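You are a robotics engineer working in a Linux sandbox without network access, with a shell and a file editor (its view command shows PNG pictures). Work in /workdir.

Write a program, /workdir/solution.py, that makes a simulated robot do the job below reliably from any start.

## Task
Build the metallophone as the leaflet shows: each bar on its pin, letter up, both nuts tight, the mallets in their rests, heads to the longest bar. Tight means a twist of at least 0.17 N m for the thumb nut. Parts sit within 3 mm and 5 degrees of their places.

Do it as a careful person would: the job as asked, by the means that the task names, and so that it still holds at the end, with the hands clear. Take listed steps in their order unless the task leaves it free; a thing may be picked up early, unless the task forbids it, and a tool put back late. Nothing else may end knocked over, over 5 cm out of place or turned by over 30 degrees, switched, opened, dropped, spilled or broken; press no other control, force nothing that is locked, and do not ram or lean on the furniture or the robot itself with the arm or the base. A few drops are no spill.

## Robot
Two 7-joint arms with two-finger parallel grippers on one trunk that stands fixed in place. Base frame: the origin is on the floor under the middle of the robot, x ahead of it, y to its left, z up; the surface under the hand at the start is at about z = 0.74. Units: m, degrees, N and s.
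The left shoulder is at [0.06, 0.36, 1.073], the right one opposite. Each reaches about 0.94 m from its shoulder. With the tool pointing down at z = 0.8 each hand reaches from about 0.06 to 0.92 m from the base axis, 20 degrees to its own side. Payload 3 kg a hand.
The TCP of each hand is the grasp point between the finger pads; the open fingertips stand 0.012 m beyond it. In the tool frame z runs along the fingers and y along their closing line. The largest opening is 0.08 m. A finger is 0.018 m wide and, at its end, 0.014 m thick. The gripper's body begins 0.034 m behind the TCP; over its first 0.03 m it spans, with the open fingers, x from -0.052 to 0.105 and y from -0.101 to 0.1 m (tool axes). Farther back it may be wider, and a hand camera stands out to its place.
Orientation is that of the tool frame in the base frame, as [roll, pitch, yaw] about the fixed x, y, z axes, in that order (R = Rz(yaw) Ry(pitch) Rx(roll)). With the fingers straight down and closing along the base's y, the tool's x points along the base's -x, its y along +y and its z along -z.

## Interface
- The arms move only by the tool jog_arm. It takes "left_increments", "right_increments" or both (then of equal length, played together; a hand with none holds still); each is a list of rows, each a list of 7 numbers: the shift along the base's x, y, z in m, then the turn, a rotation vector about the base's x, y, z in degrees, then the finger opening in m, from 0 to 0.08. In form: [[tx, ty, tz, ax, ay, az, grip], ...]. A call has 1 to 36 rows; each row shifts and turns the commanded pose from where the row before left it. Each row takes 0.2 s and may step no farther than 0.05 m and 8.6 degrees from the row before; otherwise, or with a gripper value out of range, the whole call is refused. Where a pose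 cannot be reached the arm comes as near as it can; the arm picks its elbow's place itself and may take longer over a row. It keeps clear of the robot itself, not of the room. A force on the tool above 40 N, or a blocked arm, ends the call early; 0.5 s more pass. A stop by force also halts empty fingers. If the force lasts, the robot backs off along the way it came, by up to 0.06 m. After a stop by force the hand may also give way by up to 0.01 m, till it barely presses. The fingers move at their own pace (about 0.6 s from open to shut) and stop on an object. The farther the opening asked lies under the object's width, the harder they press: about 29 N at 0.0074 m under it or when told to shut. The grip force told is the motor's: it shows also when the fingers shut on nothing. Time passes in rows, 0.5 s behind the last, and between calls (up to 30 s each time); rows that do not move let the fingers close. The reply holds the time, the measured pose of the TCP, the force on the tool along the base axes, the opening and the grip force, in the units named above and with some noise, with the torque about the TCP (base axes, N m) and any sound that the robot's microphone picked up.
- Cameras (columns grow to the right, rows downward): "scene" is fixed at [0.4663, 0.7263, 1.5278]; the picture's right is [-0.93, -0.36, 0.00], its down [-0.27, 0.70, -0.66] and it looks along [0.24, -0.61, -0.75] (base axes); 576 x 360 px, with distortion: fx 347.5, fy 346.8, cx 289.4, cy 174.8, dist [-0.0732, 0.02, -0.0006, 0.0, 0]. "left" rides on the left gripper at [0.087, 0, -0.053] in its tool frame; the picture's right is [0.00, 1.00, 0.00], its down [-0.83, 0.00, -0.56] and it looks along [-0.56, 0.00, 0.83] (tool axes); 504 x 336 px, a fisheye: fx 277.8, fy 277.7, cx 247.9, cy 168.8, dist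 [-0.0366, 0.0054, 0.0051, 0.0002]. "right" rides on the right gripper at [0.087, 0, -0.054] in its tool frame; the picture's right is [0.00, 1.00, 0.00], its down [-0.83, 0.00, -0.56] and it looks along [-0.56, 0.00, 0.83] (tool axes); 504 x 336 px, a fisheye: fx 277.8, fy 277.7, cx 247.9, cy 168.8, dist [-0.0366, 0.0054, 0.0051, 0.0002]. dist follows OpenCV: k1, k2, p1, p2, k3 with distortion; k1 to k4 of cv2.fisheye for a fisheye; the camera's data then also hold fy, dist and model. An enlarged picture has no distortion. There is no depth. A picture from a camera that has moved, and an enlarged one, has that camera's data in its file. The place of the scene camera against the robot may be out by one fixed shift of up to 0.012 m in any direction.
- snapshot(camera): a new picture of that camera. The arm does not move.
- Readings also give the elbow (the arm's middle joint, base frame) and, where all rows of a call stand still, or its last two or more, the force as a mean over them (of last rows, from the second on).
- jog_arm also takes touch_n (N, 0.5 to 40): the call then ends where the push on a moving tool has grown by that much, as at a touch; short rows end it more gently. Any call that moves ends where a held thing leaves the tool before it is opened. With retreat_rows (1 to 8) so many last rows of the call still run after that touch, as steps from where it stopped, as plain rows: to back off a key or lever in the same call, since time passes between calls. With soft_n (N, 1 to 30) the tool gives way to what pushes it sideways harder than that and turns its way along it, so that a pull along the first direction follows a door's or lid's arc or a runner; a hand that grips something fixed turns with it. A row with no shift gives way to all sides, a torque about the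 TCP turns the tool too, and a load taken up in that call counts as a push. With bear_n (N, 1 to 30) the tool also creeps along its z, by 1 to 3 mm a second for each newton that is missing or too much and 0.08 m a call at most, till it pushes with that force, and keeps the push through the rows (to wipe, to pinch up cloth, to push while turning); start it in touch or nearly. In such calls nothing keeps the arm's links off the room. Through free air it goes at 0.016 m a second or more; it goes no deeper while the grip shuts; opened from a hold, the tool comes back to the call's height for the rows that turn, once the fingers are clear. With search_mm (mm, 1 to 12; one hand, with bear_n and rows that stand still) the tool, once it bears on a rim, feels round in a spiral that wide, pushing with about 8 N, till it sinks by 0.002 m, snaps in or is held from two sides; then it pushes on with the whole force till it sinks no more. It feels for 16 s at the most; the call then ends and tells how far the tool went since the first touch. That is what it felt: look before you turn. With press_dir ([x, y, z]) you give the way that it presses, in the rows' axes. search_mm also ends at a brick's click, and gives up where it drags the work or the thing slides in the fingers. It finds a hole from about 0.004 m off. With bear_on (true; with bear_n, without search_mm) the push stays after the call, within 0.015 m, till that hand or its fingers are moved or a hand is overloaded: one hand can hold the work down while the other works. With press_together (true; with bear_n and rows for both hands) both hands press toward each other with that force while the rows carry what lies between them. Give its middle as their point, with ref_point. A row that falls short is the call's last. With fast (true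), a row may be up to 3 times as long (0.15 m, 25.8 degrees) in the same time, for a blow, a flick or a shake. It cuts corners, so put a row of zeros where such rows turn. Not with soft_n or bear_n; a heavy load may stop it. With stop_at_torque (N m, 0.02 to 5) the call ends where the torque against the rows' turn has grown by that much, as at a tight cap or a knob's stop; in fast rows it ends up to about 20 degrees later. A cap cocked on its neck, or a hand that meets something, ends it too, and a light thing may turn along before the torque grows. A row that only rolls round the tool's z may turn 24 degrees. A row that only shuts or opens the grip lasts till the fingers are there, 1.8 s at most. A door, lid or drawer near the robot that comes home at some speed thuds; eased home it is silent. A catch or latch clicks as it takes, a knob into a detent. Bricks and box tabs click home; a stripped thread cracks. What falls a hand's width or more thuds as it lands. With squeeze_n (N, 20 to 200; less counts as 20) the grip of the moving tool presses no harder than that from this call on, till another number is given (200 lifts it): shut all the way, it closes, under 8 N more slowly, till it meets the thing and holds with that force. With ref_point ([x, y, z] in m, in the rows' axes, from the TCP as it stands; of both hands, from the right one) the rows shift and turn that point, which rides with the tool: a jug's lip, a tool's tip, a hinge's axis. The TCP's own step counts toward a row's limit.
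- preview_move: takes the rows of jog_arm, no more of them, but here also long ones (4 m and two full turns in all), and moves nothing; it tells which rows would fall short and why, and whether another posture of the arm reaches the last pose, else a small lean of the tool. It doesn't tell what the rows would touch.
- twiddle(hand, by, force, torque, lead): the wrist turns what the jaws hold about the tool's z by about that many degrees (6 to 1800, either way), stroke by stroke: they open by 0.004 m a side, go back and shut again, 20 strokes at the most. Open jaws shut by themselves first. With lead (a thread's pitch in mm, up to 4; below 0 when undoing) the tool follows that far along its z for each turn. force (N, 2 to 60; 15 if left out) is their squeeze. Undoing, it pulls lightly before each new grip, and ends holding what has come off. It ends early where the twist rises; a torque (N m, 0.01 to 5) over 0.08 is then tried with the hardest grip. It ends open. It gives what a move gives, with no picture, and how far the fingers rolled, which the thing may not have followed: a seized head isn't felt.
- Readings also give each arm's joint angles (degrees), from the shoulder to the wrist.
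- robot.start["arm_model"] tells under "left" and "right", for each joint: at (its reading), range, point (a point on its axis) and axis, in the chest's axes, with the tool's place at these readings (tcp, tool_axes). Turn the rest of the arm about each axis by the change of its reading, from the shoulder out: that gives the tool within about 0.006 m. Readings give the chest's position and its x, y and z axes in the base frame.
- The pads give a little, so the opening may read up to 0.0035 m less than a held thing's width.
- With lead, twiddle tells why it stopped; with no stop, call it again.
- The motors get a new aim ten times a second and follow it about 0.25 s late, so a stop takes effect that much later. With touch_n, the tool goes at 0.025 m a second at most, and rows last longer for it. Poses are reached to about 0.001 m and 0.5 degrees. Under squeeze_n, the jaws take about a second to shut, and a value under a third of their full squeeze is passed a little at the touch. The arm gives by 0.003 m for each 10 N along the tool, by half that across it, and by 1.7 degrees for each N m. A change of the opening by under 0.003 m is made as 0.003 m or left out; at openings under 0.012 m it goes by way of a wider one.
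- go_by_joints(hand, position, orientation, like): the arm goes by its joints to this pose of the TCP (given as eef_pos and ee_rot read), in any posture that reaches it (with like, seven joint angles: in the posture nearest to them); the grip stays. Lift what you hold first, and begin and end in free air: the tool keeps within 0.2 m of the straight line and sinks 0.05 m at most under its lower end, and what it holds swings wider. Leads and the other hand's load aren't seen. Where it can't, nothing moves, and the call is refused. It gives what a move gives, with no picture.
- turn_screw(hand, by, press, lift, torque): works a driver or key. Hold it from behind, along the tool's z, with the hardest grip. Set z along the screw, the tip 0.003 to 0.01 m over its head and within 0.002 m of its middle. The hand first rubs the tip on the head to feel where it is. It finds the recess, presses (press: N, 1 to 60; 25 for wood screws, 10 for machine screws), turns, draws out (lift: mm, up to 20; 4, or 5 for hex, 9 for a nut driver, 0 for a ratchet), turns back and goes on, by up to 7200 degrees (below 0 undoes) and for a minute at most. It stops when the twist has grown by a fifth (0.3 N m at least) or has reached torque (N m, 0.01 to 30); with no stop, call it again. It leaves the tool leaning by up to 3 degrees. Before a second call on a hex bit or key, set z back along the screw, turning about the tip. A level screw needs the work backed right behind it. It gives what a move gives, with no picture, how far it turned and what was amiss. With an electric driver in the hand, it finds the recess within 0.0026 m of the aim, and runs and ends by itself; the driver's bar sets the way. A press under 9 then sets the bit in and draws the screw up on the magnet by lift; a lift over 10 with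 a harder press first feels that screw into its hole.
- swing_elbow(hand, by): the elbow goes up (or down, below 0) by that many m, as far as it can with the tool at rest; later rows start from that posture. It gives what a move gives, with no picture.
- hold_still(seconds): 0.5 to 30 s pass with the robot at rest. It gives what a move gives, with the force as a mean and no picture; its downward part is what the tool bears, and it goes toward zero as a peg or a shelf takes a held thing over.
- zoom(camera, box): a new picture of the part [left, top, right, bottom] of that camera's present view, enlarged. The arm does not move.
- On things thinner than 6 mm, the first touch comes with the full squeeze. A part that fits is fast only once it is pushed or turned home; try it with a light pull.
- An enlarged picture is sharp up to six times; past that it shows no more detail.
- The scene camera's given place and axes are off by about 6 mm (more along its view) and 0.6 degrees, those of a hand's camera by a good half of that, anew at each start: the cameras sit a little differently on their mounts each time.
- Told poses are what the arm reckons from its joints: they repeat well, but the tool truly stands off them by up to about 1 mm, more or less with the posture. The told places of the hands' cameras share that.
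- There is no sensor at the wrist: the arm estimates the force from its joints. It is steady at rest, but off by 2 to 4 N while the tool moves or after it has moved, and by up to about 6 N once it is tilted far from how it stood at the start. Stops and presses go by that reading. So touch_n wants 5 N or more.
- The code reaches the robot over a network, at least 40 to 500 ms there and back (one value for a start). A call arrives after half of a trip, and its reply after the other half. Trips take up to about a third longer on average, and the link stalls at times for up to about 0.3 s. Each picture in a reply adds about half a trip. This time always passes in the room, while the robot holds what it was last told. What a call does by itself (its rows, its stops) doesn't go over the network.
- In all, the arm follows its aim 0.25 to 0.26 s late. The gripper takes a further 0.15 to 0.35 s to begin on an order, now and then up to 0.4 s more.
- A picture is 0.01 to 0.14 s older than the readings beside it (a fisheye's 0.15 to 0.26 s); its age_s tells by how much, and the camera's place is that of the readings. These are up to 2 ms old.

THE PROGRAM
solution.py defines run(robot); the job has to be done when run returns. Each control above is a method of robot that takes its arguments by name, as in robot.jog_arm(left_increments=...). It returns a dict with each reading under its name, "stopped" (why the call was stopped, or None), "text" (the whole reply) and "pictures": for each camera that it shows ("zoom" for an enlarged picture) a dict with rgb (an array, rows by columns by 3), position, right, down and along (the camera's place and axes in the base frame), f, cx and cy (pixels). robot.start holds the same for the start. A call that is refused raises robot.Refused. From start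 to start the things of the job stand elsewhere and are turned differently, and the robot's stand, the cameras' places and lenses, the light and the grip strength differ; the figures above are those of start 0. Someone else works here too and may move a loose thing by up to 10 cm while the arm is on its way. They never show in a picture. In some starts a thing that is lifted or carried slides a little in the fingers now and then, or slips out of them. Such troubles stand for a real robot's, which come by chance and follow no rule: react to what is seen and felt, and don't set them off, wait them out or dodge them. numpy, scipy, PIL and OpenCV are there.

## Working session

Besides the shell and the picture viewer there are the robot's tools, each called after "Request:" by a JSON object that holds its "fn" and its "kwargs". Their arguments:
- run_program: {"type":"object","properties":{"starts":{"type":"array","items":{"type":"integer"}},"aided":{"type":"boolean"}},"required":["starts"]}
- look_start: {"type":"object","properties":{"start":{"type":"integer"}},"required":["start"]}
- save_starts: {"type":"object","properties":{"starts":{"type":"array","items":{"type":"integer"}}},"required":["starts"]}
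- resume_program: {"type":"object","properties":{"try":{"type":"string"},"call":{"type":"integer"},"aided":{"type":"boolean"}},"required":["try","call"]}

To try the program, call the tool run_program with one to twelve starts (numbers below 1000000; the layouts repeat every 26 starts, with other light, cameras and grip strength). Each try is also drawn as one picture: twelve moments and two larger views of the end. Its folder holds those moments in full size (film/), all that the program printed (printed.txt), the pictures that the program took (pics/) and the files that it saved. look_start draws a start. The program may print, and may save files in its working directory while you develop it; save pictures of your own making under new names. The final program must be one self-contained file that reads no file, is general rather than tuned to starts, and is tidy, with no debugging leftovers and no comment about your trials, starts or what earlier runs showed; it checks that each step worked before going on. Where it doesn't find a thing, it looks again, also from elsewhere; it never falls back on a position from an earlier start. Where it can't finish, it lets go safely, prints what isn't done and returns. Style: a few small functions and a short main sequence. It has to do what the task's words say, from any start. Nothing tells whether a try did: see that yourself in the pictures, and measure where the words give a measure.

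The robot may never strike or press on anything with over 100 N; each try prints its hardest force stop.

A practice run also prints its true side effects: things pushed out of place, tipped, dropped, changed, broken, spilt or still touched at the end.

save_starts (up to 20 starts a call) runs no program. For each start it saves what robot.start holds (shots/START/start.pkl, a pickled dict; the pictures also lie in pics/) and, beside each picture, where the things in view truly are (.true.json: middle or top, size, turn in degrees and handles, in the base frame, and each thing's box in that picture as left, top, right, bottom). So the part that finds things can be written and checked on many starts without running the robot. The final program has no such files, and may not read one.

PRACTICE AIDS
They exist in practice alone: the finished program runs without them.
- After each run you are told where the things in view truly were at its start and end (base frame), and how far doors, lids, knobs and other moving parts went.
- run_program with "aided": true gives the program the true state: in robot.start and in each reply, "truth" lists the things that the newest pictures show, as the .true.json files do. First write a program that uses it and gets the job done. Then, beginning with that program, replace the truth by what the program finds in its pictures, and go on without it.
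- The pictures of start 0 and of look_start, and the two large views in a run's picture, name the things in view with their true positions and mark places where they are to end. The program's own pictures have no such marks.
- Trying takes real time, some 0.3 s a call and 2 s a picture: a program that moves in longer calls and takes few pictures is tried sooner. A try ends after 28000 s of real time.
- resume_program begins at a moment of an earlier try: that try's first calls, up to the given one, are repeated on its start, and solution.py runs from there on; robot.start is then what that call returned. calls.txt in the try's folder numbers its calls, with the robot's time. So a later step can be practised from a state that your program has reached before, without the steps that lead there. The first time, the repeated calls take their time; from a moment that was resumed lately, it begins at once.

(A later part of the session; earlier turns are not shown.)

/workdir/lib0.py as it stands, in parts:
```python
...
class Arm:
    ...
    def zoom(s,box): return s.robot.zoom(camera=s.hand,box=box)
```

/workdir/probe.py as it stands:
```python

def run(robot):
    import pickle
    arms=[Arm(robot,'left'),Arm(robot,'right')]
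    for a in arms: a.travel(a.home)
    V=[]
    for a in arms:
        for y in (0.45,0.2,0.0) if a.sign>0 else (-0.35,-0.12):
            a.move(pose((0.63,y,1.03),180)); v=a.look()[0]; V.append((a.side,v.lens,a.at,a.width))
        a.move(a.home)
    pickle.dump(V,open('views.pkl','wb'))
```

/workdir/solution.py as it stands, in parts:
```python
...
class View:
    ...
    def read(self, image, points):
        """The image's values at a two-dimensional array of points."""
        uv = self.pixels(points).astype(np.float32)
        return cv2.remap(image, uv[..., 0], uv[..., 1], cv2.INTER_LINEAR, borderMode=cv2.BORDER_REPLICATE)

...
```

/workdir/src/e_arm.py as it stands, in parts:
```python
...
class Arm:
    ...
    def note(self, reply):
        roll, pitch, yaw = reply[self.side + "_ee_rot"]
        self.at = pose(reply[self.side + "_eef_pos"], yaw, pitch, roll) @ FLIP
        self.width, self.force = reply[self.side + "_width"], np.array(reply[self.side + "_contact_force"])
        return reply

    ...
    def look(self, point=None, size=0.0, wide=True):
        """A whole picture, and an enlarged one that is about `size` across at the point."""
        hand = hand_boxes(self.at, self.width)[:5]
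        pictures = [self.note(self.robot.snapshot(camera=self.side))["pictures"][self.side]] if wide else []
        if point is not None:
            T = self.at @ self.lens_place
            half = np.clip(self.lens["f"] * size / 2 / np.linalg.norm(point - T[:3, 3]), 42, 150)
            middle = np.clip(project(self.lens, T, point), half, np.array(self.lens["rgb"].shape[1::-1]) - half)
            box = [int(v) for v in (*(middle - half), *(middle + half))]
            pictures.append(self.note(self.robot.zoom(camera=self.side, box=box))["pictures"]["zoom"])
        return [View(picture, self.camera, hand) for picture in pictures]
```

Request:
{"fn": "run_program", "kwargs": {"starts": [0,2,3,5,6,12,13,16,17,20,23,24]}}

```text
start 0: the program crashed; ended at 10 s after 4 calls; force stops 0; side effects: none; picture: runs/010_start0/film.png
truly, at the start (base frame, m): metallophone frame middle [0.755, 0.057, 0.784], turned 177.0 degrees; pin rail middle [0.765, 0.438, 0.77], turned 0.0 degrees; keeper strip middle [0.748, -0.272, 0.759], turned 1.0 degrees; red tone bar middle [0.838, -0.159, 0.757], turned -89.0 degrees; orange tone bar middle [0.673, 0.385, 0.757], turned -90.0 degrees; yellow tone bar middle [0.858, 0.327, 0.757], turned -90.0 degrees; green tone bar middle [0.654, -0.222, 0.757], turned -89.0 degrees; teal tone bar middle [0.858, 0.385, 0.757], turned -90.0 degrees; blue tone bar middle [0.653, -0.164, 0.757], turned -89.0 degrees; purple tone bar middle [0.673, 0.327, 0.757], turned -90.0 degrees; white tone bar middle [0.839, -0.217, 0.757], turned -89.0 degrees; mallet middle [0.765, 0.483, 0.758], turned 180.0 degrees; mallet middle [0.749, -0.318, 0.758], turned -179.0 degrees; thumb nut middle [0.608, 0.481, 0.751], turned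 180.0 degrees; thumb nut middle [0.755, -0.22, 0.751], turned -146.0 degrees; keeper tray middle [0.747, -0.237, 0.749], turned -89.0 degrees
truly, at the end (base frame, m): metallophone frame middle [0.755, 0.057, 0.784], turned 177.0 degrees; pin rail middle [0.765, 0.438, 0.77], turned 0.0 degrees; keeper strip middle [0.748, -0.272, 0.759], turned 1.0 degrees; red tone bar middle [0.838, -0.159, 0.757], turned -89.0 degrees; orange tone bar middle [0.673, 0.385, 0.757], turned -90.0 degrees; yellow tone bar middle [0.858, 0.327, 0.757], turned -90.0 degrees; green tone bar middle [0.654, -0.222, 0.757], turned -89.0 degrees; teal tone bar middle [0.858, 0.385, 0.757], turned -90.0 degrees; blue tone bar middle [0.653, -0.164, 0.757], turned -89.0 degrees; purple tone bar middle [0.673, 0.327, 0.757], turned -90.0 degrees; white tone bar middle [0.839, -0.217, 0.757], turned -89.0 degrees; mallet middle [0.765, 0.483, 0.758], turned 180.0 degrees; mallet middle [0.749, -0.318, 0.758], turned -179.0 degrees; thumb nut middle [0.608, 0.481, 0.751], turned 180.0 degrees; thumb nut middle [0.755, -0.22, 0.751], turned -146.0 degrees; pin rail tray middle [0.765, 0.403, 0.749], turned -90.0 degrees
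Traceback (most recent call last):
  File "solution.py", line 554, in run
    a.move(pose((0.63,y,1.03),180)); v=a.look()[0]; V.append((a.side,v.lens,a.at,a.width))
                                       ~~~~~~^^
  File "solution.py", line 538, in look
    pictures = [self.note(self.robot.snapshot(camera=self.side))["pictures"][self.side]] if wide else []
                ~~~~~~~~~^^^^^^^^^^^^^^^^^^^^^^^^^^^^^^^^^^^^^^^
  File "solution.py", line 475, in note
    roll, pitch, yaw = reply[self.side + "_ee_rot"]
                       ~~~~~^^^^^^^^^^^^^^^^^^^^^^^
KeyError: 'left_ee_rot'

start 2: the program crashed; ended at 9 s after 4 calls; force stops 0; side effects: none; picture: runs/010_start2/film.png
truly, at the start (base frame, m): metallophone frame middle [0.758, 0.021, 0.784], turned -167.0 degrees; pin rail middle [0.765, 0.388, 0.77], turned 0.0 degrees; keeper strip middle [0.76, -0.328, 0.759], turned 1.0 degrees; red tone bar middle [0.851, -0.216, 0.757], turned -89.0 degrees; orange tone bar middle [0.672, 0.335, 0.757], turned -90.0 degrees; yellow tone bar middle [0.857, 0.277, 0.757], turned -90.0 degrees; green tone bar middle [0.667, -0.277, 0.757], turned -89.0 degrees; teal tone bar middle [0.857, 0.335, 0.757], turned -90.0 degrees; blue tone bar middle [0.665, -0.219, 0.757], turned -89.0 degrees; purple tone bar middle [0.672, 0.277, 0.757], turned -90.0 degrees; white tone bar middle [0.852, -0.274, 0.757], turned -89.0 degrees; mallet middle [0.765, 0.434, 0.758], turned 180.0 degrees; mallet middle [0.761, -0.374, 0.758], turned -179.0 degrees; thumb nut middle [0.608, 0.431, 0.751], turned -180.0 degrees; thumb nut middle [0.604, -0.374, 0.751], turned -179.0 degrees; pin rail tray middle [0.765, 0.353, 0.749], turned -90.0 degrees
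truly, at the end (base frame, m): metallophone frame middle [0.758, 0.021, 0.784], turned -167.0 degrees; pin rail middle [0.765, 0.388, 0.77], turned 0.0 degrees; keeper strip middle [0.76, -0.328, 0.759], turned 1.0 degrees; red tone bar middle [0.851, -0.216, 0.757], turned -89.0 degrees; orange tone bar middle [0.672, 0.335, 0.757], turned -90.0 degrees; yellow tone bar middle [0.857, 0.277, 0.757], turned -90.0 degrees; green tone bar middle [0.667, -0.277, 0.757], turned -89.0 degrees; teal tone bar middle [0.857, 0.335, 0.757], turned -90.0 degrees; blue tone bar middle [0.665, -0.219, 0.757], turned -89.0 degrees; purple tone bar middle [0.672, 0.277, 0.757], turned -90.0 degrees; white tone bar middle [0.852, -0.274, 0.757], turned -89.0 degrees; mallet middle [0.765, 0.434, 0.758], turned 180.0 degrees; mallet middle [0.761, -0.374, 0.758], turned -179.0 degrees; thumb nut middle [0.608, 0.431, 0.751], turned -180.0 degrees; thumb nut middle [0.604, -0.374, 0.751], turned -179.0 degrees; pin rail tray middle [0.765, 0.353, 0.749], turned -90.0 degrees
Traceback (most recent call last):
  File "solution.py", line 554, in run
    a.move(pose((0.63,y,1.03),180)); v=a.look()[0]; V.append((a.side,v.lens,a.at,a.width))
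                                       ~~~~~~^^
  File "solution.py", line 538, in look
    pictures = [self.note(self.robot.snapshot(camera=self.side))["pictures"][self.side]] if wide else []
                ~~~~~~~~~^^^^^^^^^^^^^^^^^^^^^^^^^^^^^^^^^^^^^^^
  File "solution.py", line 475, in note
    roll, pitch, yaw = reply[self.side + "_ee_rot"]
                       ~~~~~^^^^^^^^^^^^^^^^^^^^^^^
KeyError: 'left_ee_rot'

start 3: the program crashed; ended at 8 s after 4 calls; force stops 0; side effects: none; picture: runs/010_start3/film.png
truly, at the start (base frame, m): metallophone frame middle [0.76, 0.135, 0.784], turned -171.0 degrees; pin rail middle [0.765, 0.488, 0.77], turned 0.0 degrees; keeper strip middle [0.751, -0.232, 0.759], turned -4.0 degrees; red tone bar middle [0.85, -0.127, 0.757], turned -94.0 degrees; orange tone bar middle [0.673, 0.435, 0.757], turned -90.0 degrees; yellow tone bar middle [0.858, 0.377, 0.757], turned -90.0 degrees; green tone bar middle [0.662, -0.173, 0.757], turned -94.0 degrees; teal tone bar middle [0.858, 0.435, 0.757], turned -90.0 degrees; blue tone bar middle [0.665, -0.115, 0.757], turned -94.0 degrees; purple tone bar middle [0.673, 0.377, 0.757], turned -90.0 degrees; white tone bar middle [0.846, -0.185, 0.757], turned -94.0 degrees; mallet middle [0.765, 0.533, 0.758], turned 180.0 degrees; mallet middle [0.747, -0.277, 0.758], turned 176.0 degrees; thumb nut middle [0.608, 0.531, 0.751], turned 180.0 degrees; thumb nut middle [0.58, -0.118, 0.751], turned -152.0 degrees; pin rail tray middle [0.765, 0.453, 0.749], turned -90.0 degrees
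truly, at the end (base frame, m): metallophone frame middle [0.76, 0.135, 0.784], turned -171.0 degrees; pin rail middle [0.765, 0.488, 0.77], turned 0.0 degrees; keeper strip middle [0.751, -0.232, 0.759], turned -4.0 degrees; red tone bar middle [0.85, -0.127, 0.757], turned -94.0 degrees; orange tone bar middle [0.673, 0.435, 0.757], turned -90.0 degrees; yellow tone bar middle [0.858, 0.377, 0.757], turned -90.0 degrees; green tone bar middle [0.662, -0.173, 0.757], turned -94.0 degrees; teal tone bar middle [0.858, 0.435, 0.757], turned -90.0 degrees; blue tone bar middle [0.665, -0.115, 0.757], turned -94.0 degrees; purple tone bar middle [0.673, 0.377, 0.757], turned -90.0 degrees; white tone bar middle [0.846, -0.185, 0.757], turned -94.0 degrees; mallet middle [0.765, 0.533, 0.758], turned 180.0 degrees; mallet middle [0.747, -0.277, 0.758], turned 176.0 degrees; thumb nut middle [0.608, 0.531, 0.751], turned 180.0 degrees; thumb nut middle [0.58, -0.118, 0.751], turned -152.0 degrees; pin rail tray middle [0.765, 0.453, 0.749], turned -90.0 degrees
Traceback (most recent call last):
  File "solution.py", line 554, in run
    a.move(pose((0.63,y,1.03),180)); v=a.look()[0]; V.append((a.side,v.lens,a.at,a.width))
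                                       ~~~~~~^^
  File "solution.py", line 538, in look
    pictures = [self.note(self.robot.snapshot(camera=self.side))["pictures"][self.side]] if wide else []
                ~~~~~~~~~^^^^^^^^^^^^^^^^^^^^^^^^^^^^^^^^^^^^^^^
  File "solution.py", line 475, in note
    roll, pitch, yaw = reply[self.side + "_ee_rot"]
                       ~~~~~^^^^^^^^^^^^^^^^^^^^^^^
KeyError: 'left_ee_rot'

start 5: the program crashed; ended at 8 s after 4 calls; force stops 0; side effects: none; picture: runs/010_start5/film.png
truly, at the start (base frame, m): metallophone frame middle [0.807, 0.088, 0.784], turned -88.0 degrees; pin rail middle [0.765, 0.438, 0.77], turned 0.0 degrees; keeper strip middle [0.765, -0.278, 0.759], turned 0.0 degrees; red tone bar middle [0.858, -0.167, 0.757], turned -90.0 degrees; orange tone bar middle [0.673, 0.385, 0.757], turned -90.0 degrees; yellow tone bar middle [0.857, 0.327, 0.757], turned -90.0 degrees; green tone bar middle [0.672, -0.225, 0.757], turned -90.0 degrees; teal tone bar middle [0.858, 0.385, 0.757], turned -90.0 degrees; blue tone bar middle [0.672, -0.167, 0.757], turned -90.0 degrees; purple tone bar middle [0.673, 0.327, 0.757], turned -90.0 degrees; white tone bar middle [0.858, -0.225, 0.757], turned -90.0 degrees; mallet middle [0.765, 0.484, 0.758], turned -180.0 degrees; mallet middle [0.765, -0.324, 0.758], turned 180.0 degrees; thumb nut middle [0.595, 0.499, 0.752], turned -57.0 degrees; thumb nut middle [0.562, -0.33, 0.749], turned 12.0 degrees; keeper tray middle [0.765, -0.243, 0.749], turned -90.0 degrees
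truly, at the end (base frame, m): metallophone frame middle [0.807, 0.088, 0.784], turned -88.0 degrees; pin rail middle [0.765, 0.438, 0.77], turned 0.0 degrees; keeper strip middle [0.765, -0.278, 0.759], turned 0.0 degrees; red tone bar middle [0.858, -0.167, 0.757], turned -90.0 degrees; orange tone bar middle [0.673, 0.385, 0.757], turned -90.0 degrees; yellow tone bar middle [0.857, 0.327, 0.757], turned -90.0 degrees; green tone bar middle [0.672, -0.225, 0.757], turned -90.0 degrees; teal tone bar middle [0.858, 0.385, 0.757], turned -90.0 degrees; blue tone bar middle [0.672, -0.167, 0.757], turned -90.0 degrees; purple tone bar middle [0.673, 0.327, 0.757], turned -90.0 degrees; white tone bar middle [0.858, -0.225, 0.757], turned -90.0 degrees; mallet middle [0.765, 0.484, 0.758], turned -180.0 degrees; mallet middle [0.765, -0.324, 0.758], turned 180.0 degrees; thumb nut middle [0.595, 0.499, 0.752], turned -57.0 degrees; thumb nut middle [0.562, -0.33, 0.749], turned 12.0 degrees; pin rail tray middle [0.765, 0.403, 0.749], turned -90.0 degrees
Traceback (most recent call last):
  File "solution.py", line 554, in run
    a.move(pose((0.63,y,1.03),180)); v=a.look()[0]; V.append((a.side,v.lens,a.at,a.width))
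                                       ~~~~~~^^
  File "solution.py", line 538, in look
    pictures = [self.note(self.robot.snapshot(camera=self.side))["pictures"][self.side]] if wide else []
                ~~~~~~~~~^^^^^^^^^^^^^^^^^^^^^^^^^^^^^^^^^^^^^^^
  File "solution.py", line 475, in note
    roll, pitch, yaw = reply[self.side + "_ee_rot"]
                       ~~~~~^^^^^^^^^^^^^^^^^^^^^^^
KeyError: 'left_ee_rot'

start 6: the program crashed; ended at 8 s after 4 calls; force stops 0; side effects: none; picture: runs/010_start6/film.png
truly, at the start (base frame, m): metallophone frame middle [0.769, -0.058, 0.784], turned -174.0 degrees; pin rail middle [0.765, 0.338, 0.77], turned 0.0 degrees; keeper strip middle [0.753, -0.367, 0.759], turned -1.0 degrees; red tone bar middle [0.847, -0.258, 0.757], turned -91.0 degrees; orange tone bar middle [0.673, 0.285, 0.757], turned -90.0 degrees; yellow tone bar middle [0.858, 0.227, 0.757], turned -90.0 degrees; green tone bar middle [0.661, -0.313, 0.757], turned -91.0 degrees; teal tone bar middle [0.858, 0.285, 0.757], turned -90.0 degrees; blue tone bar middle [0.662, -0.255, 0.757], turned -91.0 degrees; purple tone bar middle [0.673, 0.227, 0.757], turned -90.0 degrees; white tone bar middle [0.846, -0.316, 0.757], turned -91.0 degrees; mallet middle [0.765, 0.383, 0.758], turned 180.0 degrees; mallet middle [0.752, -0.413, 0.758], turned 179.0 degrees; thumb nut middle [0.608, 0.381, 0.751], turned 180.0 degrees; thumb nut middle [0.595, -0.408, 0.751], turned 179.0 degrees; keeper tray middle [0.753, -0.332, 0.749], turned -91.0 degrees
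truly, at the end (base frame, m): metallophone frame middle [0.769, -0.058, 0.784], turned -174.0 degrees; pin rail middle [0.765, 0.338, 0.77], turned 0.0 degrees; keeper strip middle [0.753, -0.367, 0.759], turned -1.0 degrees; red tone bar middle [0.847, -0.258, 0.757], turned -91.0 degrees; orange tone bar middle [0.673, 0.285, 0.757], turned -90.0 degrees; yellow tone bar middle [0.858, 0.227, 0.757], turned -90.0 degrees; green tone bar middle [0.661, -0.313, 0.757], turned -91.0 degrees; teal tone bar middle [0.858, 0.285, 0.757], turned -90.0 degrees; blue tone bar middle [0.662, -0.255, 0.757], turned -91.0 degrees; purple tone bar middle [0.673, 0.227, 0.757], turned -90.0 degrees; white tone bar middle [0.846, -0.316, 0.757], turned -91.0 degrees; mallet middle [0.765, 0.383, 0.758], turned 180.0 degrees; mallet middle [0.752, -0.413, 0.758], turned 179.0 degrees; thumb nut middle [0.608, 0.381, 0.751], turned 180.0 degrees; thumb nut middle [0.595, -0.408, 0.751], turned 179.0 degrees; pin rail tray middle [0.765, 0.303, 0.749], turned -90.0 degrees
Traceback (most recent call last):
  File "solution.py", line 554, in run
    a.move(pose((0.63,y,1.03),180)); v=a.look()[0]; V.append((a.side,v.lens,a.at,a.width))
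                                       ~~~~~~^^
  File "solution.py", line 538, in look
    pictures = [self.note(self.robot.snapshot(camera=self.side))["pictures"][self.side]] if wide else []
                ~~~~~~~~~^^^^^^^^^^^^^^^^^^^^^^^^^^^^^^^^^^^^^^^
  File "solution.py", line 475, in note
    roll, pitch, yaw = reply[self.side + "_ee_rot"]
                       ~~~~~^^^^^^^^^^^^^^^^^^^^^^^
KeyError: 'left_ee_rot'

start 12: the program crashed; ended at 10 s after 4 calls; force stops 0; side effects: none; picture: runs/010_start12/film.png
truly, at the start (base frame, m): metallophone frame middle [0.78, 0.125, 0.784], turned -92.0 degrees; pin rail middle [0.765, 0.488, 0.77], turned 0.0 degrees; keeper strip middle [0.775, -0.239, 0.759], turned 1.0 degrees; red tone bar middle [0.865, -0.126, 0.757], turned -89.0 degrees; orange tone bar middle [0.673, 0.435, 0.757], turned -90.0 degrees; yellow tone bar middle [0.858, 0.377, 0.757], turned -90.0 degrees; green tone bar middle [0.681, -0.187, 0.757], turned -89.0 degrees; teal tone bar middle [0.858, 0.435, 0.757], turned -90.0 degrees; blue tone bar middle [0.68, -0.129, 0.757], turned -89.0 degrees; purple tone bar middle [0.673, 0.377, 0.757], turned -90.0 degrees; white tone bar middle [0.866, -0.184, 0.757], turned -89.0 degrees; mallet middle [0.765, 0.533, 0.758], turned 180.0 degrees; mallet middle [0.775, -0.284, 0.758], turned -179.0 degrees; thumb nut middle [0.586, 0.532, 0.752], turned 166.0 degrees; thumb nut middle [0.618, -0.284, 0.751], turned -179.0 degrees; keeper tray middle [0.774, -0.204, 0.749], turned -89.0 degrees
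truly, at the end (base frame, m): metallophone frame middle [0.78, 0.125, 0.784], turned -92.0 degrees; pin rail middle [0.765, 0.488, 0.77], turned 0.0 degrees; keeper strip middle [0.775, -0.239, 0.759], turned 1.0 degrees; red tone bar middle [0.865, -0.126, 0.757], turned -89.0 degrees; orange tone bar middle [0.673, 0.435, 0.757], turned -90.0 degrees; yellow tone bar middle [0.858, 0.377, 0.757], turned -90.0 degrees; green tone bar middle [0.681, -0.187, 0.757], turned -89.0 degrees; teal tone bar middle [0.858, 0.435, 0.757], turned -90.0 degrees; blue tone bar middle [0.68, -0.129, 0.757], turned -89.0 degrees; purple tone bar middle [0.673, 0.377, 0.757], turned -90.0 degrees; white tone bar middle [0.866, -0.184, 0.757], turned -89.0 degrees; mallet middle [0.765, 0.533, 0.758], turned 180.0 degrees; mallet middle [0.775, -0.284, 0.758], turned -179.0 degrees; thumb nut middle [0.586, 0.532, 0.752], turned 166.0 degrees; thumb nut middle [0.618, -0.284, 0.751], turned -179.0 degrees; pin rail tray middle [0.765, 0.453, 0.749], turned -90.0 degrees
Traceback (most recent call last):
  File "solution.py", line 554, in run
    a.move(pose((0.63,y,1.03),180)); v=a.look()[0]; V.append((a.side,v.lens,a.at,a.width))
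                                       ~~~~~~^^
  File "solution.py", line 538, in look
    pictures = [self.note(self.robot.snapshot(camera=self.side))["pictures"][self.side]] if wide else []
                ~~~~~~~~~^^^^^^^^^^^^^^^^^^^^^^^^^^^^^^^^^^^^^^^
  File "solution.py", line 475, in note
    roll, pitch, yaw = reply[self.side + "_ee_rot"]
                       ~~~~~^^^^^^^^^^^^^^^^^^^^^^^
KeyError: 'left_ee_rot'

start 13: the program crashed; ended at 7 s after 4 calls; force stops 0; side effects: none; picture: runs/010_start13/film.png
truly, at the start (base frame, m): metallophone frame middle [0.753, -0.022, 0.784], turned -87.0 degrees; pin rail middle [0.851, 0.326, 0.77], turned -1.0 degrees; keeper strip middle [0.771, -0.38, 0.759], turned -1.0 degrees; red tone bar middle [0.865, -0.271, 0.757], turned -91.0 degrees; orange tone bar middle [0.673, 0.285, 0.757], turned -90.0 degrees; yellow tone bar middle [0.858, 0.227, 0.757], turned -90.0 degrees; green tone bar middle [0.679, -0.326, 0.757], turned -91.0 degrees; teal tone bar middle [0.858, 0.285, 0.757], turned -90.0 degrees; blue tone bar middle [0.68, -0.268, 0.757], turned -91.0 degrees; purple tone bar middle [0.673, 0.227, 0.757], turned -90.0 degrees; white tone bar middle [0.864, -0.329, 0.757], turned -91.0 degrees; mallet middle [0.765, 0.384, 0.758], turned 180.0 degrees; mallet middle [0.77, -0.426, 0.758], turned 179.0 degrees; thumb nut middle [0.605, 0.339, 0.751], turned 98.0 degrees; thumb nut middle [0.613, -0.421, 0.751], turned 179.0 degrees; keeper tray middle [0.771, -0.345, 0.749], turned -91.0 degrees
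truly, at the end (base frame, m): metallophone frame middle [0.753, -0.022, 0.784], turned -87.0 degrees; pin rail middle [0.851, 0.326, 0.77], turned -1.0 degrees; keeper strip middle [0.771, -0.38, 0.759], turned -1.0 degrees; red tone bar middle [0.865, -0.271, 0.757], turned -91.0 degrees; orange tone bar middle [0.673, 0.285, 0.757], turned -90.0 degrees; yellow tone bar middle [0.858, 0.227, 0.757], turned -90.0 degrees; green tone bar middle [0.679, -0.326, 0.757], turned -91.0 degrees; teal tone bar middle [0.858, 0.285, 0.757], turned -90.0 degrees; blue tone bar middle [0.68, -0.268, 0.757], turned -91.0 degrees; purple tone bar middle [0.673, 0.227, 0.757], turned -90.0 degrees; white tone bar middle [0.864, -0.329, 0.757], turned -91.0 degrees; mallet middle [0.765, 0.384, 0.758], turned 180.0 degrees; mallet middle [0.77, -0.426, 0.758], turned 179.0 degrees; thumb nut middle [0.605, 0.339, 0.751], turned 98.0 degrees; thumb nut middle [0.613, -0.421, 0.751], turned 179.0 degrees; pin rail tray middle [0.765, 0.303, 0.749], turned -90.0 degrees
Traceback (most recent call last):
  File "solution.py", line 554, in run
    a.move(pose((0.63,y,1.03),180)); v=a.look()[0]; V.append((a.side,v.lens,a.at,a.width))
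                                       ~~~~~~^^
  File "solution.py", line 538, in look
    pictures = [self.note(self.robot.snapshot(camera=self.side))["pictures"][self.side]] if wide else []
                ~~~~~~~~~^^^^^^^^^^^^^^^^^^^^^^^^^^^^^^^^^^^^^^^
  File "solution.py", line 475, in note
    roll, pitch, yaw = reply[self.side + "_ee_rot"]
                       ~~~~~^^^^^^^^^^^^^^^^^^^^^^^
KeyError: 'left_ee_rot'

start 16: the program crashed; ended at 9 s after 4 calls; force stops 0; side effects: none; picture: runs/010_start16/film.png
truly, at the start (base frame, m): metallophone frame middle [0.743, 0.086, 0.784], turned 180.0 degrees; pin rail middle [0.765, 0.488, 0.77], turned 0.0 degrees; keeper strip middle [0.764, -0.22, 0.759], turned 1.0 degrees; red tone bar middle [0.854, -0.108, 0.757], turned -89.0 degrees; orange tone bar middle [0.673, 0.435, 0.757], turned -90.0 degrees; yellow tone bar middle [0.858, 0.377, 0.757], turned -90.0 degrees; green tone bar middle [0.67, -0.169, 0.757], turned -89.0 degrees; teal tone bar middle [0.858, 0.435, 0.757], turned -90.0 degrees; blue tone bar middle [0.669, -0.111, 0.757], turned -89.0 degrees; purple tone bar middle [0.673, 0.377, 0.757], turned -90.0 degrees; white tone bar middle [0.855, -0.166, 0.757], turned -89.0 degrees; mallet middle [0.765, 0.533, 0.758], turned 180.0 degrees; mallet middle [0.765, -0.266, 0.758], turned -179.0 degrees; thumb nut middle [0.574, 0.528, 0.753], turned 180.0 degrees; thumb nut middle [0.583, -0.118, 0.752], turned 52.0 degrees; keeper tray middle [0.763, -0.185, 0.749], turned -89.0 degrees
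truly, at the end (base frame, m): metallophone frame middle [0.743, 0.086, 0.784], turned 180.0 degrees; pin rail middle [0.765, 0.488, 0.77], turned 0.0 degrees; keeper strip middle [0.764, -0.22, 0.759], turned 1.0 degrees; red tone bar middle [0.854, -0.108, 0.757], turned -89.0 degrees; orange tone bar middle [0.673, 0.435, 0.757], turned -90.0 degrees; yellow tone bar middle [0.858, 0.377, 0.757], turned -90.0 degrees; green tone bar middle [0.67, -0.169, 0.757], turned -89.0 degrees; teal tone bar middle [0.858, 0.435, 0.757], turned -90.0 degrees; blue tone bar middle [0.669, -0.111, 0.757], turned -89.0 degrees; purple tone bar middle [0.673, 0.377, 0.757], turned -90.0 degrees; white tone bar middle [0.855, -0.166, 0.757], turned -89.0 degrees; mallet middle [0.765, 0.533, 0.758], turned 180.0 degrees; mallet middle [0.765, -0.266, 0.758], turned -179.0 degrees; thumb nut middle [0.574, 0.528, 0.753], turned 180.0 degrees; thumb nut middle [0.583, -0.118, 0.752], turned 52.0 degrees; pin rail tray middle [0.765, 0.453, 0.749], turned -90.0 degrees
Traceback (most recent call last):
  File "solution.py", line 554, in run
    a.move(pose((0.63,y,1.03),180)); v=a.look()[0]; V.append((a.side,v.lens,a.at,a.width))
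                                       ~~~~~~^^
  File "solution.py", line 538, in look
    pictures = [self.note(self.robot.snapshot(camera=self.side))["pictures"][self.side]] if wide else []
                ~~~~~~~~~^^^^^^^^^^^^^^^^^^^^^^^^^^^^^^^^^^^^^^^
  File "solution.py", line 475, in note
    roll, pitch, yaw = reply[self.side + "_ee_rot"]
                       ~~~~~^^^^^^^^^^^^^^^^^^^^^^^
KeyError: 'left_ee_rot'

start 17: the program crashed; ended at 10 s after 4 calls; force stops 0; side effects: none; picture: runs/010_start17/film.png
truly, at the start (base frame, m): metallophone frame middle [0.771, 0.22, 0.784], turned 3.0 degrees; pin rail middle [0.765, 0.538, 0.77], turned 0.0 degrees; keeper strip middle [0.773, -0.178, 0.759], turned 0.0 degrees; red tone bar middle [0.867, -0.067, 0.757], turned -90.0 degrees; orange tone bar middle [0.672, 0.485, 0.757], turned -90.0 degrees; yellow tone bar middle [0.857, 0.427, 0.757], turned -90.0 degrees; green tone bar middle [0.681, -0.124, 0.757], turned -90.0 degrees; teal tone bar middle [0.857, 0.485, 0.757], turned -90.0 degrees; blue tone bar middle [0.681, -0.066, 0.757], turned -90.0 degrees; purple tone bar middle [0.672, 0.427, 0.757], turned -90.0 degrees; white tone bar middle [0.866, -0.125, 0.757], turned -90.0 degrees; mallet middle [0.765, 0.584, 0.758], turned 180.0 degrees; mallet middle [0.773, -0.223, 0.758], turned 180.0 degrees; thumb nut middle [0.608, 0.581, 0.751], turned -180.0 degrees; thumb nut middle [0.616, -0.22, 0.751], turned 180.0 degrees; keeper tray middle [0.774, -0.143, 0.749], turned -90.0 degrees
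truly, at the end (base frame, m): metallophone frame middle [0.771, 0.22, 0.784], turned 3.0 degrees; pin rail middle [0.765, 0.538, 0.77], turned 0.0 degrees; keeper strip middle [0.773, -0.178, 0.759], turned 0.0 degrees; red tone bar middle [0.867, -0.067, 0.757], turned -90.0 degrees; orange tone bar middle [0.672, 0.485, 0.757], turned -90.0 degrees; yellow tone bar middle [0.857, 0.427, 0.757], turned -90.0 degrees; green tone bar middle [0.681, -0.124, 0.757], turned -90.0 degrees; teal tone bar middle [0.857, 0.485, 0.757], turned -90.0 degrees; blue tone bar middle [0.681, -0.066, 0.757], turned -90.0 degrees; purple tone bar middle [0.672, 0.427, 0.757], turned -90.0 degrees; white tone bar middle [0.866, -0.125, 0.757], turned -90.0 degrees; mallet middle [0.765, 0.584, 0.758], turned 180.0 degrees; mallet middle [0.773, -0.223, 0.758], turned 180.0 degrees; thumb nut middle [0.608, 0.581, 0.751], turned -180.0 degrees; thumb nut middle [0.616, -0.22, 0.751], turned 180.0 degrees; pin rail tray middle [0.765, 0.503, 0.749], turned -90.0 degrees
Traceback (most recent call last):
  File "solution.py", line 554, in run
    a.move(pose((0.63,y,1.03),180)); v=a.look()[0]; V.append((a.side,v.lens,a.at,a.width))
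                                       ~~~~~~^^
  File "solution.py", line 538, in look
    pictures = [self.note(self.robot.snapshot(camera=self.side))["pictures"][self.side]] if wide else []
                ~~~~~~~~~^^^^^^^^^^^^^^^^^^^^^^^^^^^^^^^^^^^^^^^
  File "solution.py", line 475, in note
    roll, pitch, yaw = reply[self.side + "_ee_rot"]
                       ~~~~~^^^^^^^^^^^^^^^^^^^^^^^
KeyError: 'left_ee_rot'

start 20: the program crashed; ended at 7 s after 4 calls; force stops 0; side effects: none; picture: runs/010_start20/film.png
truly, at the start (base frame, m): metallophone frame middle [0.803, 0.082, 0.784], turned -91.0 degrees; pin rail middle [0.765, 0.438, 0.77], turned 0.0 degrees; keeper strip middle [0.763, -0.273, 0.759], turned 2.0 degrees; red tone bar middle [0.852, -0.159, 0.757], turned -88.0 degrees; orange tone bar middle [0.672, 0.385, 0.757], turned -90.0 degrees; yellow tone bar middle [0.857, 0.327, 0.757], turned -90.0 degrees; green tone bar middle [0.669, -0.223, 0.757], turned -88.0 degrees; teal tone bar middle [0.857, 0.385, 0.757], turned -90.0 degrees; blue tone bar middle [0.667, -0.165, 0.757], turned -88.0 degrees; purple tone bar middle [0.672, 0.327, 0.757], turned -90.0 degrees; white tone bar middle [0.854, -0.217, 0.757], turned -88.0 degrees; mallet middle [0.765, 0.484, 0.758], turned 180.0 degrees; mallet middle [0.765, -0.319, 0.758], turned -178.0 degrees; thumb nut middle [0.608, 0.481, 0.751], turned -180.0 degrees; thumb nut middle [0.608, -0.322, 0.751], turned -178.0 degrees; keeper tray middle [0.762, -0.238, 0.749], turned -88.0 degrees
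truly, at the end (base frame, m): metallophone frame middle [0.803, 0.082, 0.784], turned -91.0 degrees; pin rail middle [0.765, 0.438, 0.77], turned 0.0 degrees; keeper strip middle [0.763, -0.273, 0.759], turned 2.0 degrees; red tone bar middle [0.852, -0.159, 0.757], turned -88.0 degrees; orange tone bar middle [0.672, 0.385, 0.757], turned -90.0 degrees; yellow tone bar middle [0.857, 0.327, 0.757], turned -90.0 degrees; green tone bar middle [0.669, -0.223, 0.757], turned -88.0 degrees; teal tone bar middle [0.857, 0.385, 0.757], turned -90.0 degrees; blue tone bar middle [0.667, -0.165, 0.757], turned -88.0 degrees; purple tone bar middle [0.672, 0.327, 0.757], turned -90.0 degrees; white tone bar middle [0.854, -0.217, 0.757], turned -88.0 degrees; mallet middle [0.765, 0.484, 0.758], turned 180.0 degrees; mallet middle [0.765, -0.319, 0.758], turned -178.0 degrees; thumb nut middle [0.608, 0.481, 0.751], turned -180.0 degrees; thumb nut middle [0.608, -0.322, 0.751], turned -178.0 degrees; pin rail tray middle [0.765, 0.403, 0.749], turned -90.0 degrees
Traceback (most recent call last):
  File "solution.py", line 554, in run
    a.move(pose((0.63,y,1.03),180)); v=a.look()[0]; V.append((a.side,v.lens,a.at,a.width))
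                                       ~~~~~~^^
  File "solution.py", line 538, in look
    pictures = [self.note(self.robot.snapshot(camera=self.side))["pictures"][self.side]] if wide else []
                ~~~~~~~~~^^^^^^^^^^^^^^^^^^^^^^^^^^^^^^^^^^^^^^^
  File "solution.py", line 475, in note
    roll, pitch, yaw = reply[self.side + "_ee_rot"]
                       ~~~~~^^^^^^^^^^^^^^^^^^^^^^^
KeyError: 'left_ee_rot'

start 23: the program crashed; ended at 9 s after 4 calls; force stops 0; side effects: none; picture: runs/010_start23/film.png
truly, at the start (base frame, m): metallophone frame middle [0.766, 0.012, 0.784], turned -8.0 degrees; pin rail middle [0.765, 0.388, 0.77], turned 0.0 degrees; keeper strip middle [0.753, -0.329, 0.759], turned -6.0 degrees; red tone bar middle [0.856, -0.228, 0.757], turned -96.0 degrees; orange tone bar middle [0.673, 0.335, 0.757], turned -90.0 degrees; yellow tone bar middle [0.858, 0.277, 0.757], turned -90.0 degrees; green tone bar middle [0.666, -0.268, 0.757], turned -96.0 degrees; teal tone bar middle [0.858, 0.335, 0.757], turned -90.0 degrees; blue tone bar middle [0.672, -0.21, 0.757], turned -96.0 degrees; purple tone bar middle [0.673, 0.277, 0.757], turned -90.0 degrees; white tone bar middle [0.85, -0.286, 0.757], turned -96.0 degrees; mallet middle [0.765, 0.433, 0.758], turned 180.0 degrees; mallet middle [0.748, -0.375, 0.758], turned 174.0 degrees; thumb nut middle [0.608, 0.431, 0.751], turned 180.0 degrees; thumb nut middle [0.592, -0.357, 0.751], turned 174.0 degrees; keeper tray middle [0.756, -0.295, 0.749], turned -96.0 degrees
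truly, at the end (base frame, m): metallophone frame middle [0.766, 0.012, 0.784], turned -8.0 degrees; pin rail middle [0.765, 0.388, 0.77], turned 0.0 degrees; keeper strip middle [0.753, -0.329, 0.759], turned -6.0 degrees; red tone bar middle [0.856, -0.228, 0.757], turned -96.0 degrees; orange tone bar middle [0.673, 0.335, 0.757], turned -90.0 degrees; yellow tone bar middle [0.858, 0.277, 0.757], turned -90.0 degrees; green tone bar middle [0.666, -0.268, 0.757], turned -96.0 degrees; teal tone bar middle [0.858, 0.335, 0.757], turned -90.0 degrees; blue tone bar middle [0.672, -0.21, 0.757], turned -96.0 degrees; purple tone bar middle [0.673, 0.277, 0.757], turned -90.0 degrees; white tone bar middle [0.85, -0.286, 0.757], turned -96.0 degrees; mallet middle [0.765, 0.433, 0.758], turned 180.0 degrees; mallet middle [0.748, -0.375, 0.758], turned 174.0 degrees; thumb nut middle [0.608, 0.431, 0.751], turned 180.0 degrees; thumb nut middle [0.592, -0.357, 0.751], turned 174.0 degrees; pin rail tray middle [0.765, 0.353, 0.749], turned -90.0 degrees
Traceback (most recent call last):
  File "solution.py", line 554, in run
    a.move(pose((0.63,y,1.03),180)); v=a.look()[0]; V.append((a.side,v.lens,a.at,a.width))
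                                       ~~~~~~^^
  File "solution.py", line 538, in look
    pictures = [self.note(self.robot.snapshot(camera=self.side))["pictures"][self.side]] if wide else []
                ~~~~~~~~~^^^^^^^^^^^^^^^^^^^^^^^^^^^^^^^^^^^^^^^
  File "solution.py", line 475, in note
    roll, pitch, yaw = reply[self.side + "_ee_rot"]
                       ~~~~~^^^^^^^^^^^^^^^^^^^^^^^
KeyError: 'left_ee_rot'

start 24: the program crashed; ended at 9 s after 4 calls; force stops 0; side effects: none; picture: runs/010_start24/film.png
truly, at the start (base frame, m): metallophone frame middle [0.774, -0.041, 0.784], turned -180.0 degrees; pin rail middle [0.765, 0.388, 0.77], turned 0.0 degrees; keeper strip middle [0.748, -0.338, 0.759], turned 1.0 degrees; red tone bar middle [0.839, -0.225, 0.757], turned -89.0 degrees; orange tone bar middle [0.672, 0.335, 0.757], turned -90.0 degrees; yellow tone bar middle [0.857, 0.277, 0.757], turned -90.0 degrees; green tone bar middle [0.655, -0.286, 0.757], turned -89.0 degrees; teal tone bar middle [0.857, 0.335, 0.757], turned -90.0 degrees; blue tone bar middle [0.654, -0.228, 0.757], turned -89.0 degrees; purple tone bar middle [0.672, 0.277, 0.757], turned -90.0 degrees; white tone bar middle [0.84, -0.283, 0.757], turned -89.0 degrees; mallet middle [0.765, 0.434, 0.758], turned 180.0 degrees; mallet middle [0.749, -0.383, 0.758], turned -179.0 degrees; thumb nut middle [0.608, 0.431, 0.751], turned -180.0 degrees; thumb nut middle [0.592, -0.383, 0.751], turned -179.0 degrees; keeper tray middle [0.748, -0.303, 0.749], turned -89.0 degrees
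truly, at the end (base frame, m): metallophone frame middle [0.774, -0.041, 0.784], turned -180.0 degrees; pin rail middle [0.765, 0.388, 0.77], turned 0.0 degrees; keeper strip middle [0.748, -0.338, 0.759], turned 1.0 degrees; red tone bar middle [0.839, -0.225, 0.757], turned -89.0 degrees; orange tone bar middle [0.672, 0.335, 0.757], turned -90.0 degrees; yellow tone bar middle [0.857, 0.277, 0.757], turned -90.0 degrees; green tone bar middle [0.655, -0.286, 0.757], turned -89.0 degrees; teal tone bar middle [0.857, 0.335, 0.757], turned -90.0 degrees; blue tone bar middle [0.654, -0.228, 0.757], turned -89.0 degrees; purple tone bar middle [0.672, 0.277, 0.757], turned -90.0 degrees; white tone bar middle [0.84, -0.283, 0.757], turned -89.0 degrees; mallet middle [0.765, 0.434, 0.758], turned 180.0 degrees; mallet middle [0.749, -0.383, 0.758], turned -179.0 degrees; thumb nut middle [0.608, 0.431, 0.751], turned -180.0 degrees; thumb nut middle [0.592, -0.383, 0.751], turned -179.0 degrees; pin rail tray middle [0.765, 0.353, 0.749], turned -90.0 degrees
Traceback (most recent call last):
  File "solution.py", line 554, in run
    a.move(pose((0.63,y,1.03),180)); v=a.look()[0]; V.append((a.side,v.lens,a.at,a.width))
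                                       ~~~~~~^^
  File "solution.py", line 538, in look
    pictures = [self.note(self.robot.snapshot(camera=self.side))["pictures"][self.side]] if wide else []
                ~~~~~~~~~^^^^^^^^^^^^^^^^^^^^^^^^^^^^^^^^^^^^^^^
  File "solution.py", line 475, in note
    roll, pitch, yaw = reply[self.side + "_ee_rot"]
                       ~~~~~^^^^^^^^^^^^^^^^^^^^^^^
KeyError: 'left_ee_rot'
```

```bash
cd /workdir && python3 - <<'E'
s=open('src/e_arm.py').read()
s=s.replace('self.note(self.robot.snapshot(camera=self.side))["pictures"]','self.robot.snapshot(camera=self.side)["pictures"]').replace('self.note(self.robot.zoom(camera=self.side, box=box))["pictures"]','self.robot.zoom(camera=self.side, box=box)["pictures"]')
open('src/e_arm.py','w').write(s)
E
rm -rf runs/010_*; cat src/[a-e]_*.py probe.py > solution.py
```

```text
(no output)
```

Request:
{"fn": "run_program", "kwargs": {"starts": [13]}}

```text
start 13: the program ran to its end; ended at 28 s after 14 calls; force stops 0; side effects: none; picture: runs/011_start13/film.png
truly, at the start (base frame, m): metallophone frame middle [0.753, -0.022, 0.784], turned -87.0 degrees; pin rail middle [0.851, 0.326, 0.77], turned -1.0 degrees; keeper strip middle [0.771, -0.38, 0.759], turned -1.0 degrees; red tone bar middle [0.865, -0.271, 0.757], turned -91.0 degrees; orange tone bar middle [0.673, 0.285, 0.757], turned -90.0 degrees; yellow tone bar middle [0.858, 0.227, 0.757], turned -90.0 degrees; green tone bar middle [0.679, -0.326, 0.757], turned -91.0 degrees; teal tone bar middle [0.858, 0.285, 0.757], turned -90.0 degrees; blue tone bar middle [0.68, -0.268, 0.757], turned -91.0 degrees; purple tone bar middle [0.673, 0.227, 0.757], turned -90.0 degrees; white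 tone bar middle [0.864, -0.329, 0.757], turned -91.0 degrees; mallet middle [0.765, 0.384, 0.758], turned 180.0 degrees; mallet middle [0.77, -0.426, 0.758], turned 179.0 degrees; thumb nut middle [0.605, 0.339, 0.751], turned 98.0 degrees; thumb nut middle [0.613, -0.421, 0.751], turned 179.0 degrees; keeper tray middle [0.771, -0.345, 0.749], turned -91.0 degrees
truly, at the end (base frame, m): metallophone frame middle [0.753, -0.022, 0.784], turned -87.0 degrees; pin rail middle [0.851, 0.326, 0.77], turned -1.0 degrees; keeper strip middle [0.771, -0.38, 0.759], turned -1.0 degrees; red tone bar middle [0.865, -0.271, 0.757], turned -91.0 degrees; orange tone bar middle [0.673, 0.285, 0.757], turned -90.0 degrees; yellow tone bar middle [0.858, 0.227, 0.757], turned -90.0 degrees; green tone bar middle [0.679, -0.326, 0.757], turned -91.0 degrees; teal tone bar middle [0.858, 0.285, 0.757], turned -90.0 degrees; blue tone bar middle [0.68, -0.268, 0.757], turned -91.0 degrees; purple tone bar middle [0.673, 0.227, 0.757], turned -90.0 degrees; white tone bar middle [0.864, -0.329, 0.757], turned -91.0 degrees; mallet middle [0.765, 0.384, 0.758], turned 180.0 degrees; mallet middle [0.77, -0.426, 0.758], turned 179.0 degrees; thumb nut middle [0.605, 0.339, 0.751], turned 98.0 degrees; thumb nut middle [0.613, -0.421, 0.751], turned 179.0 degrees
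```

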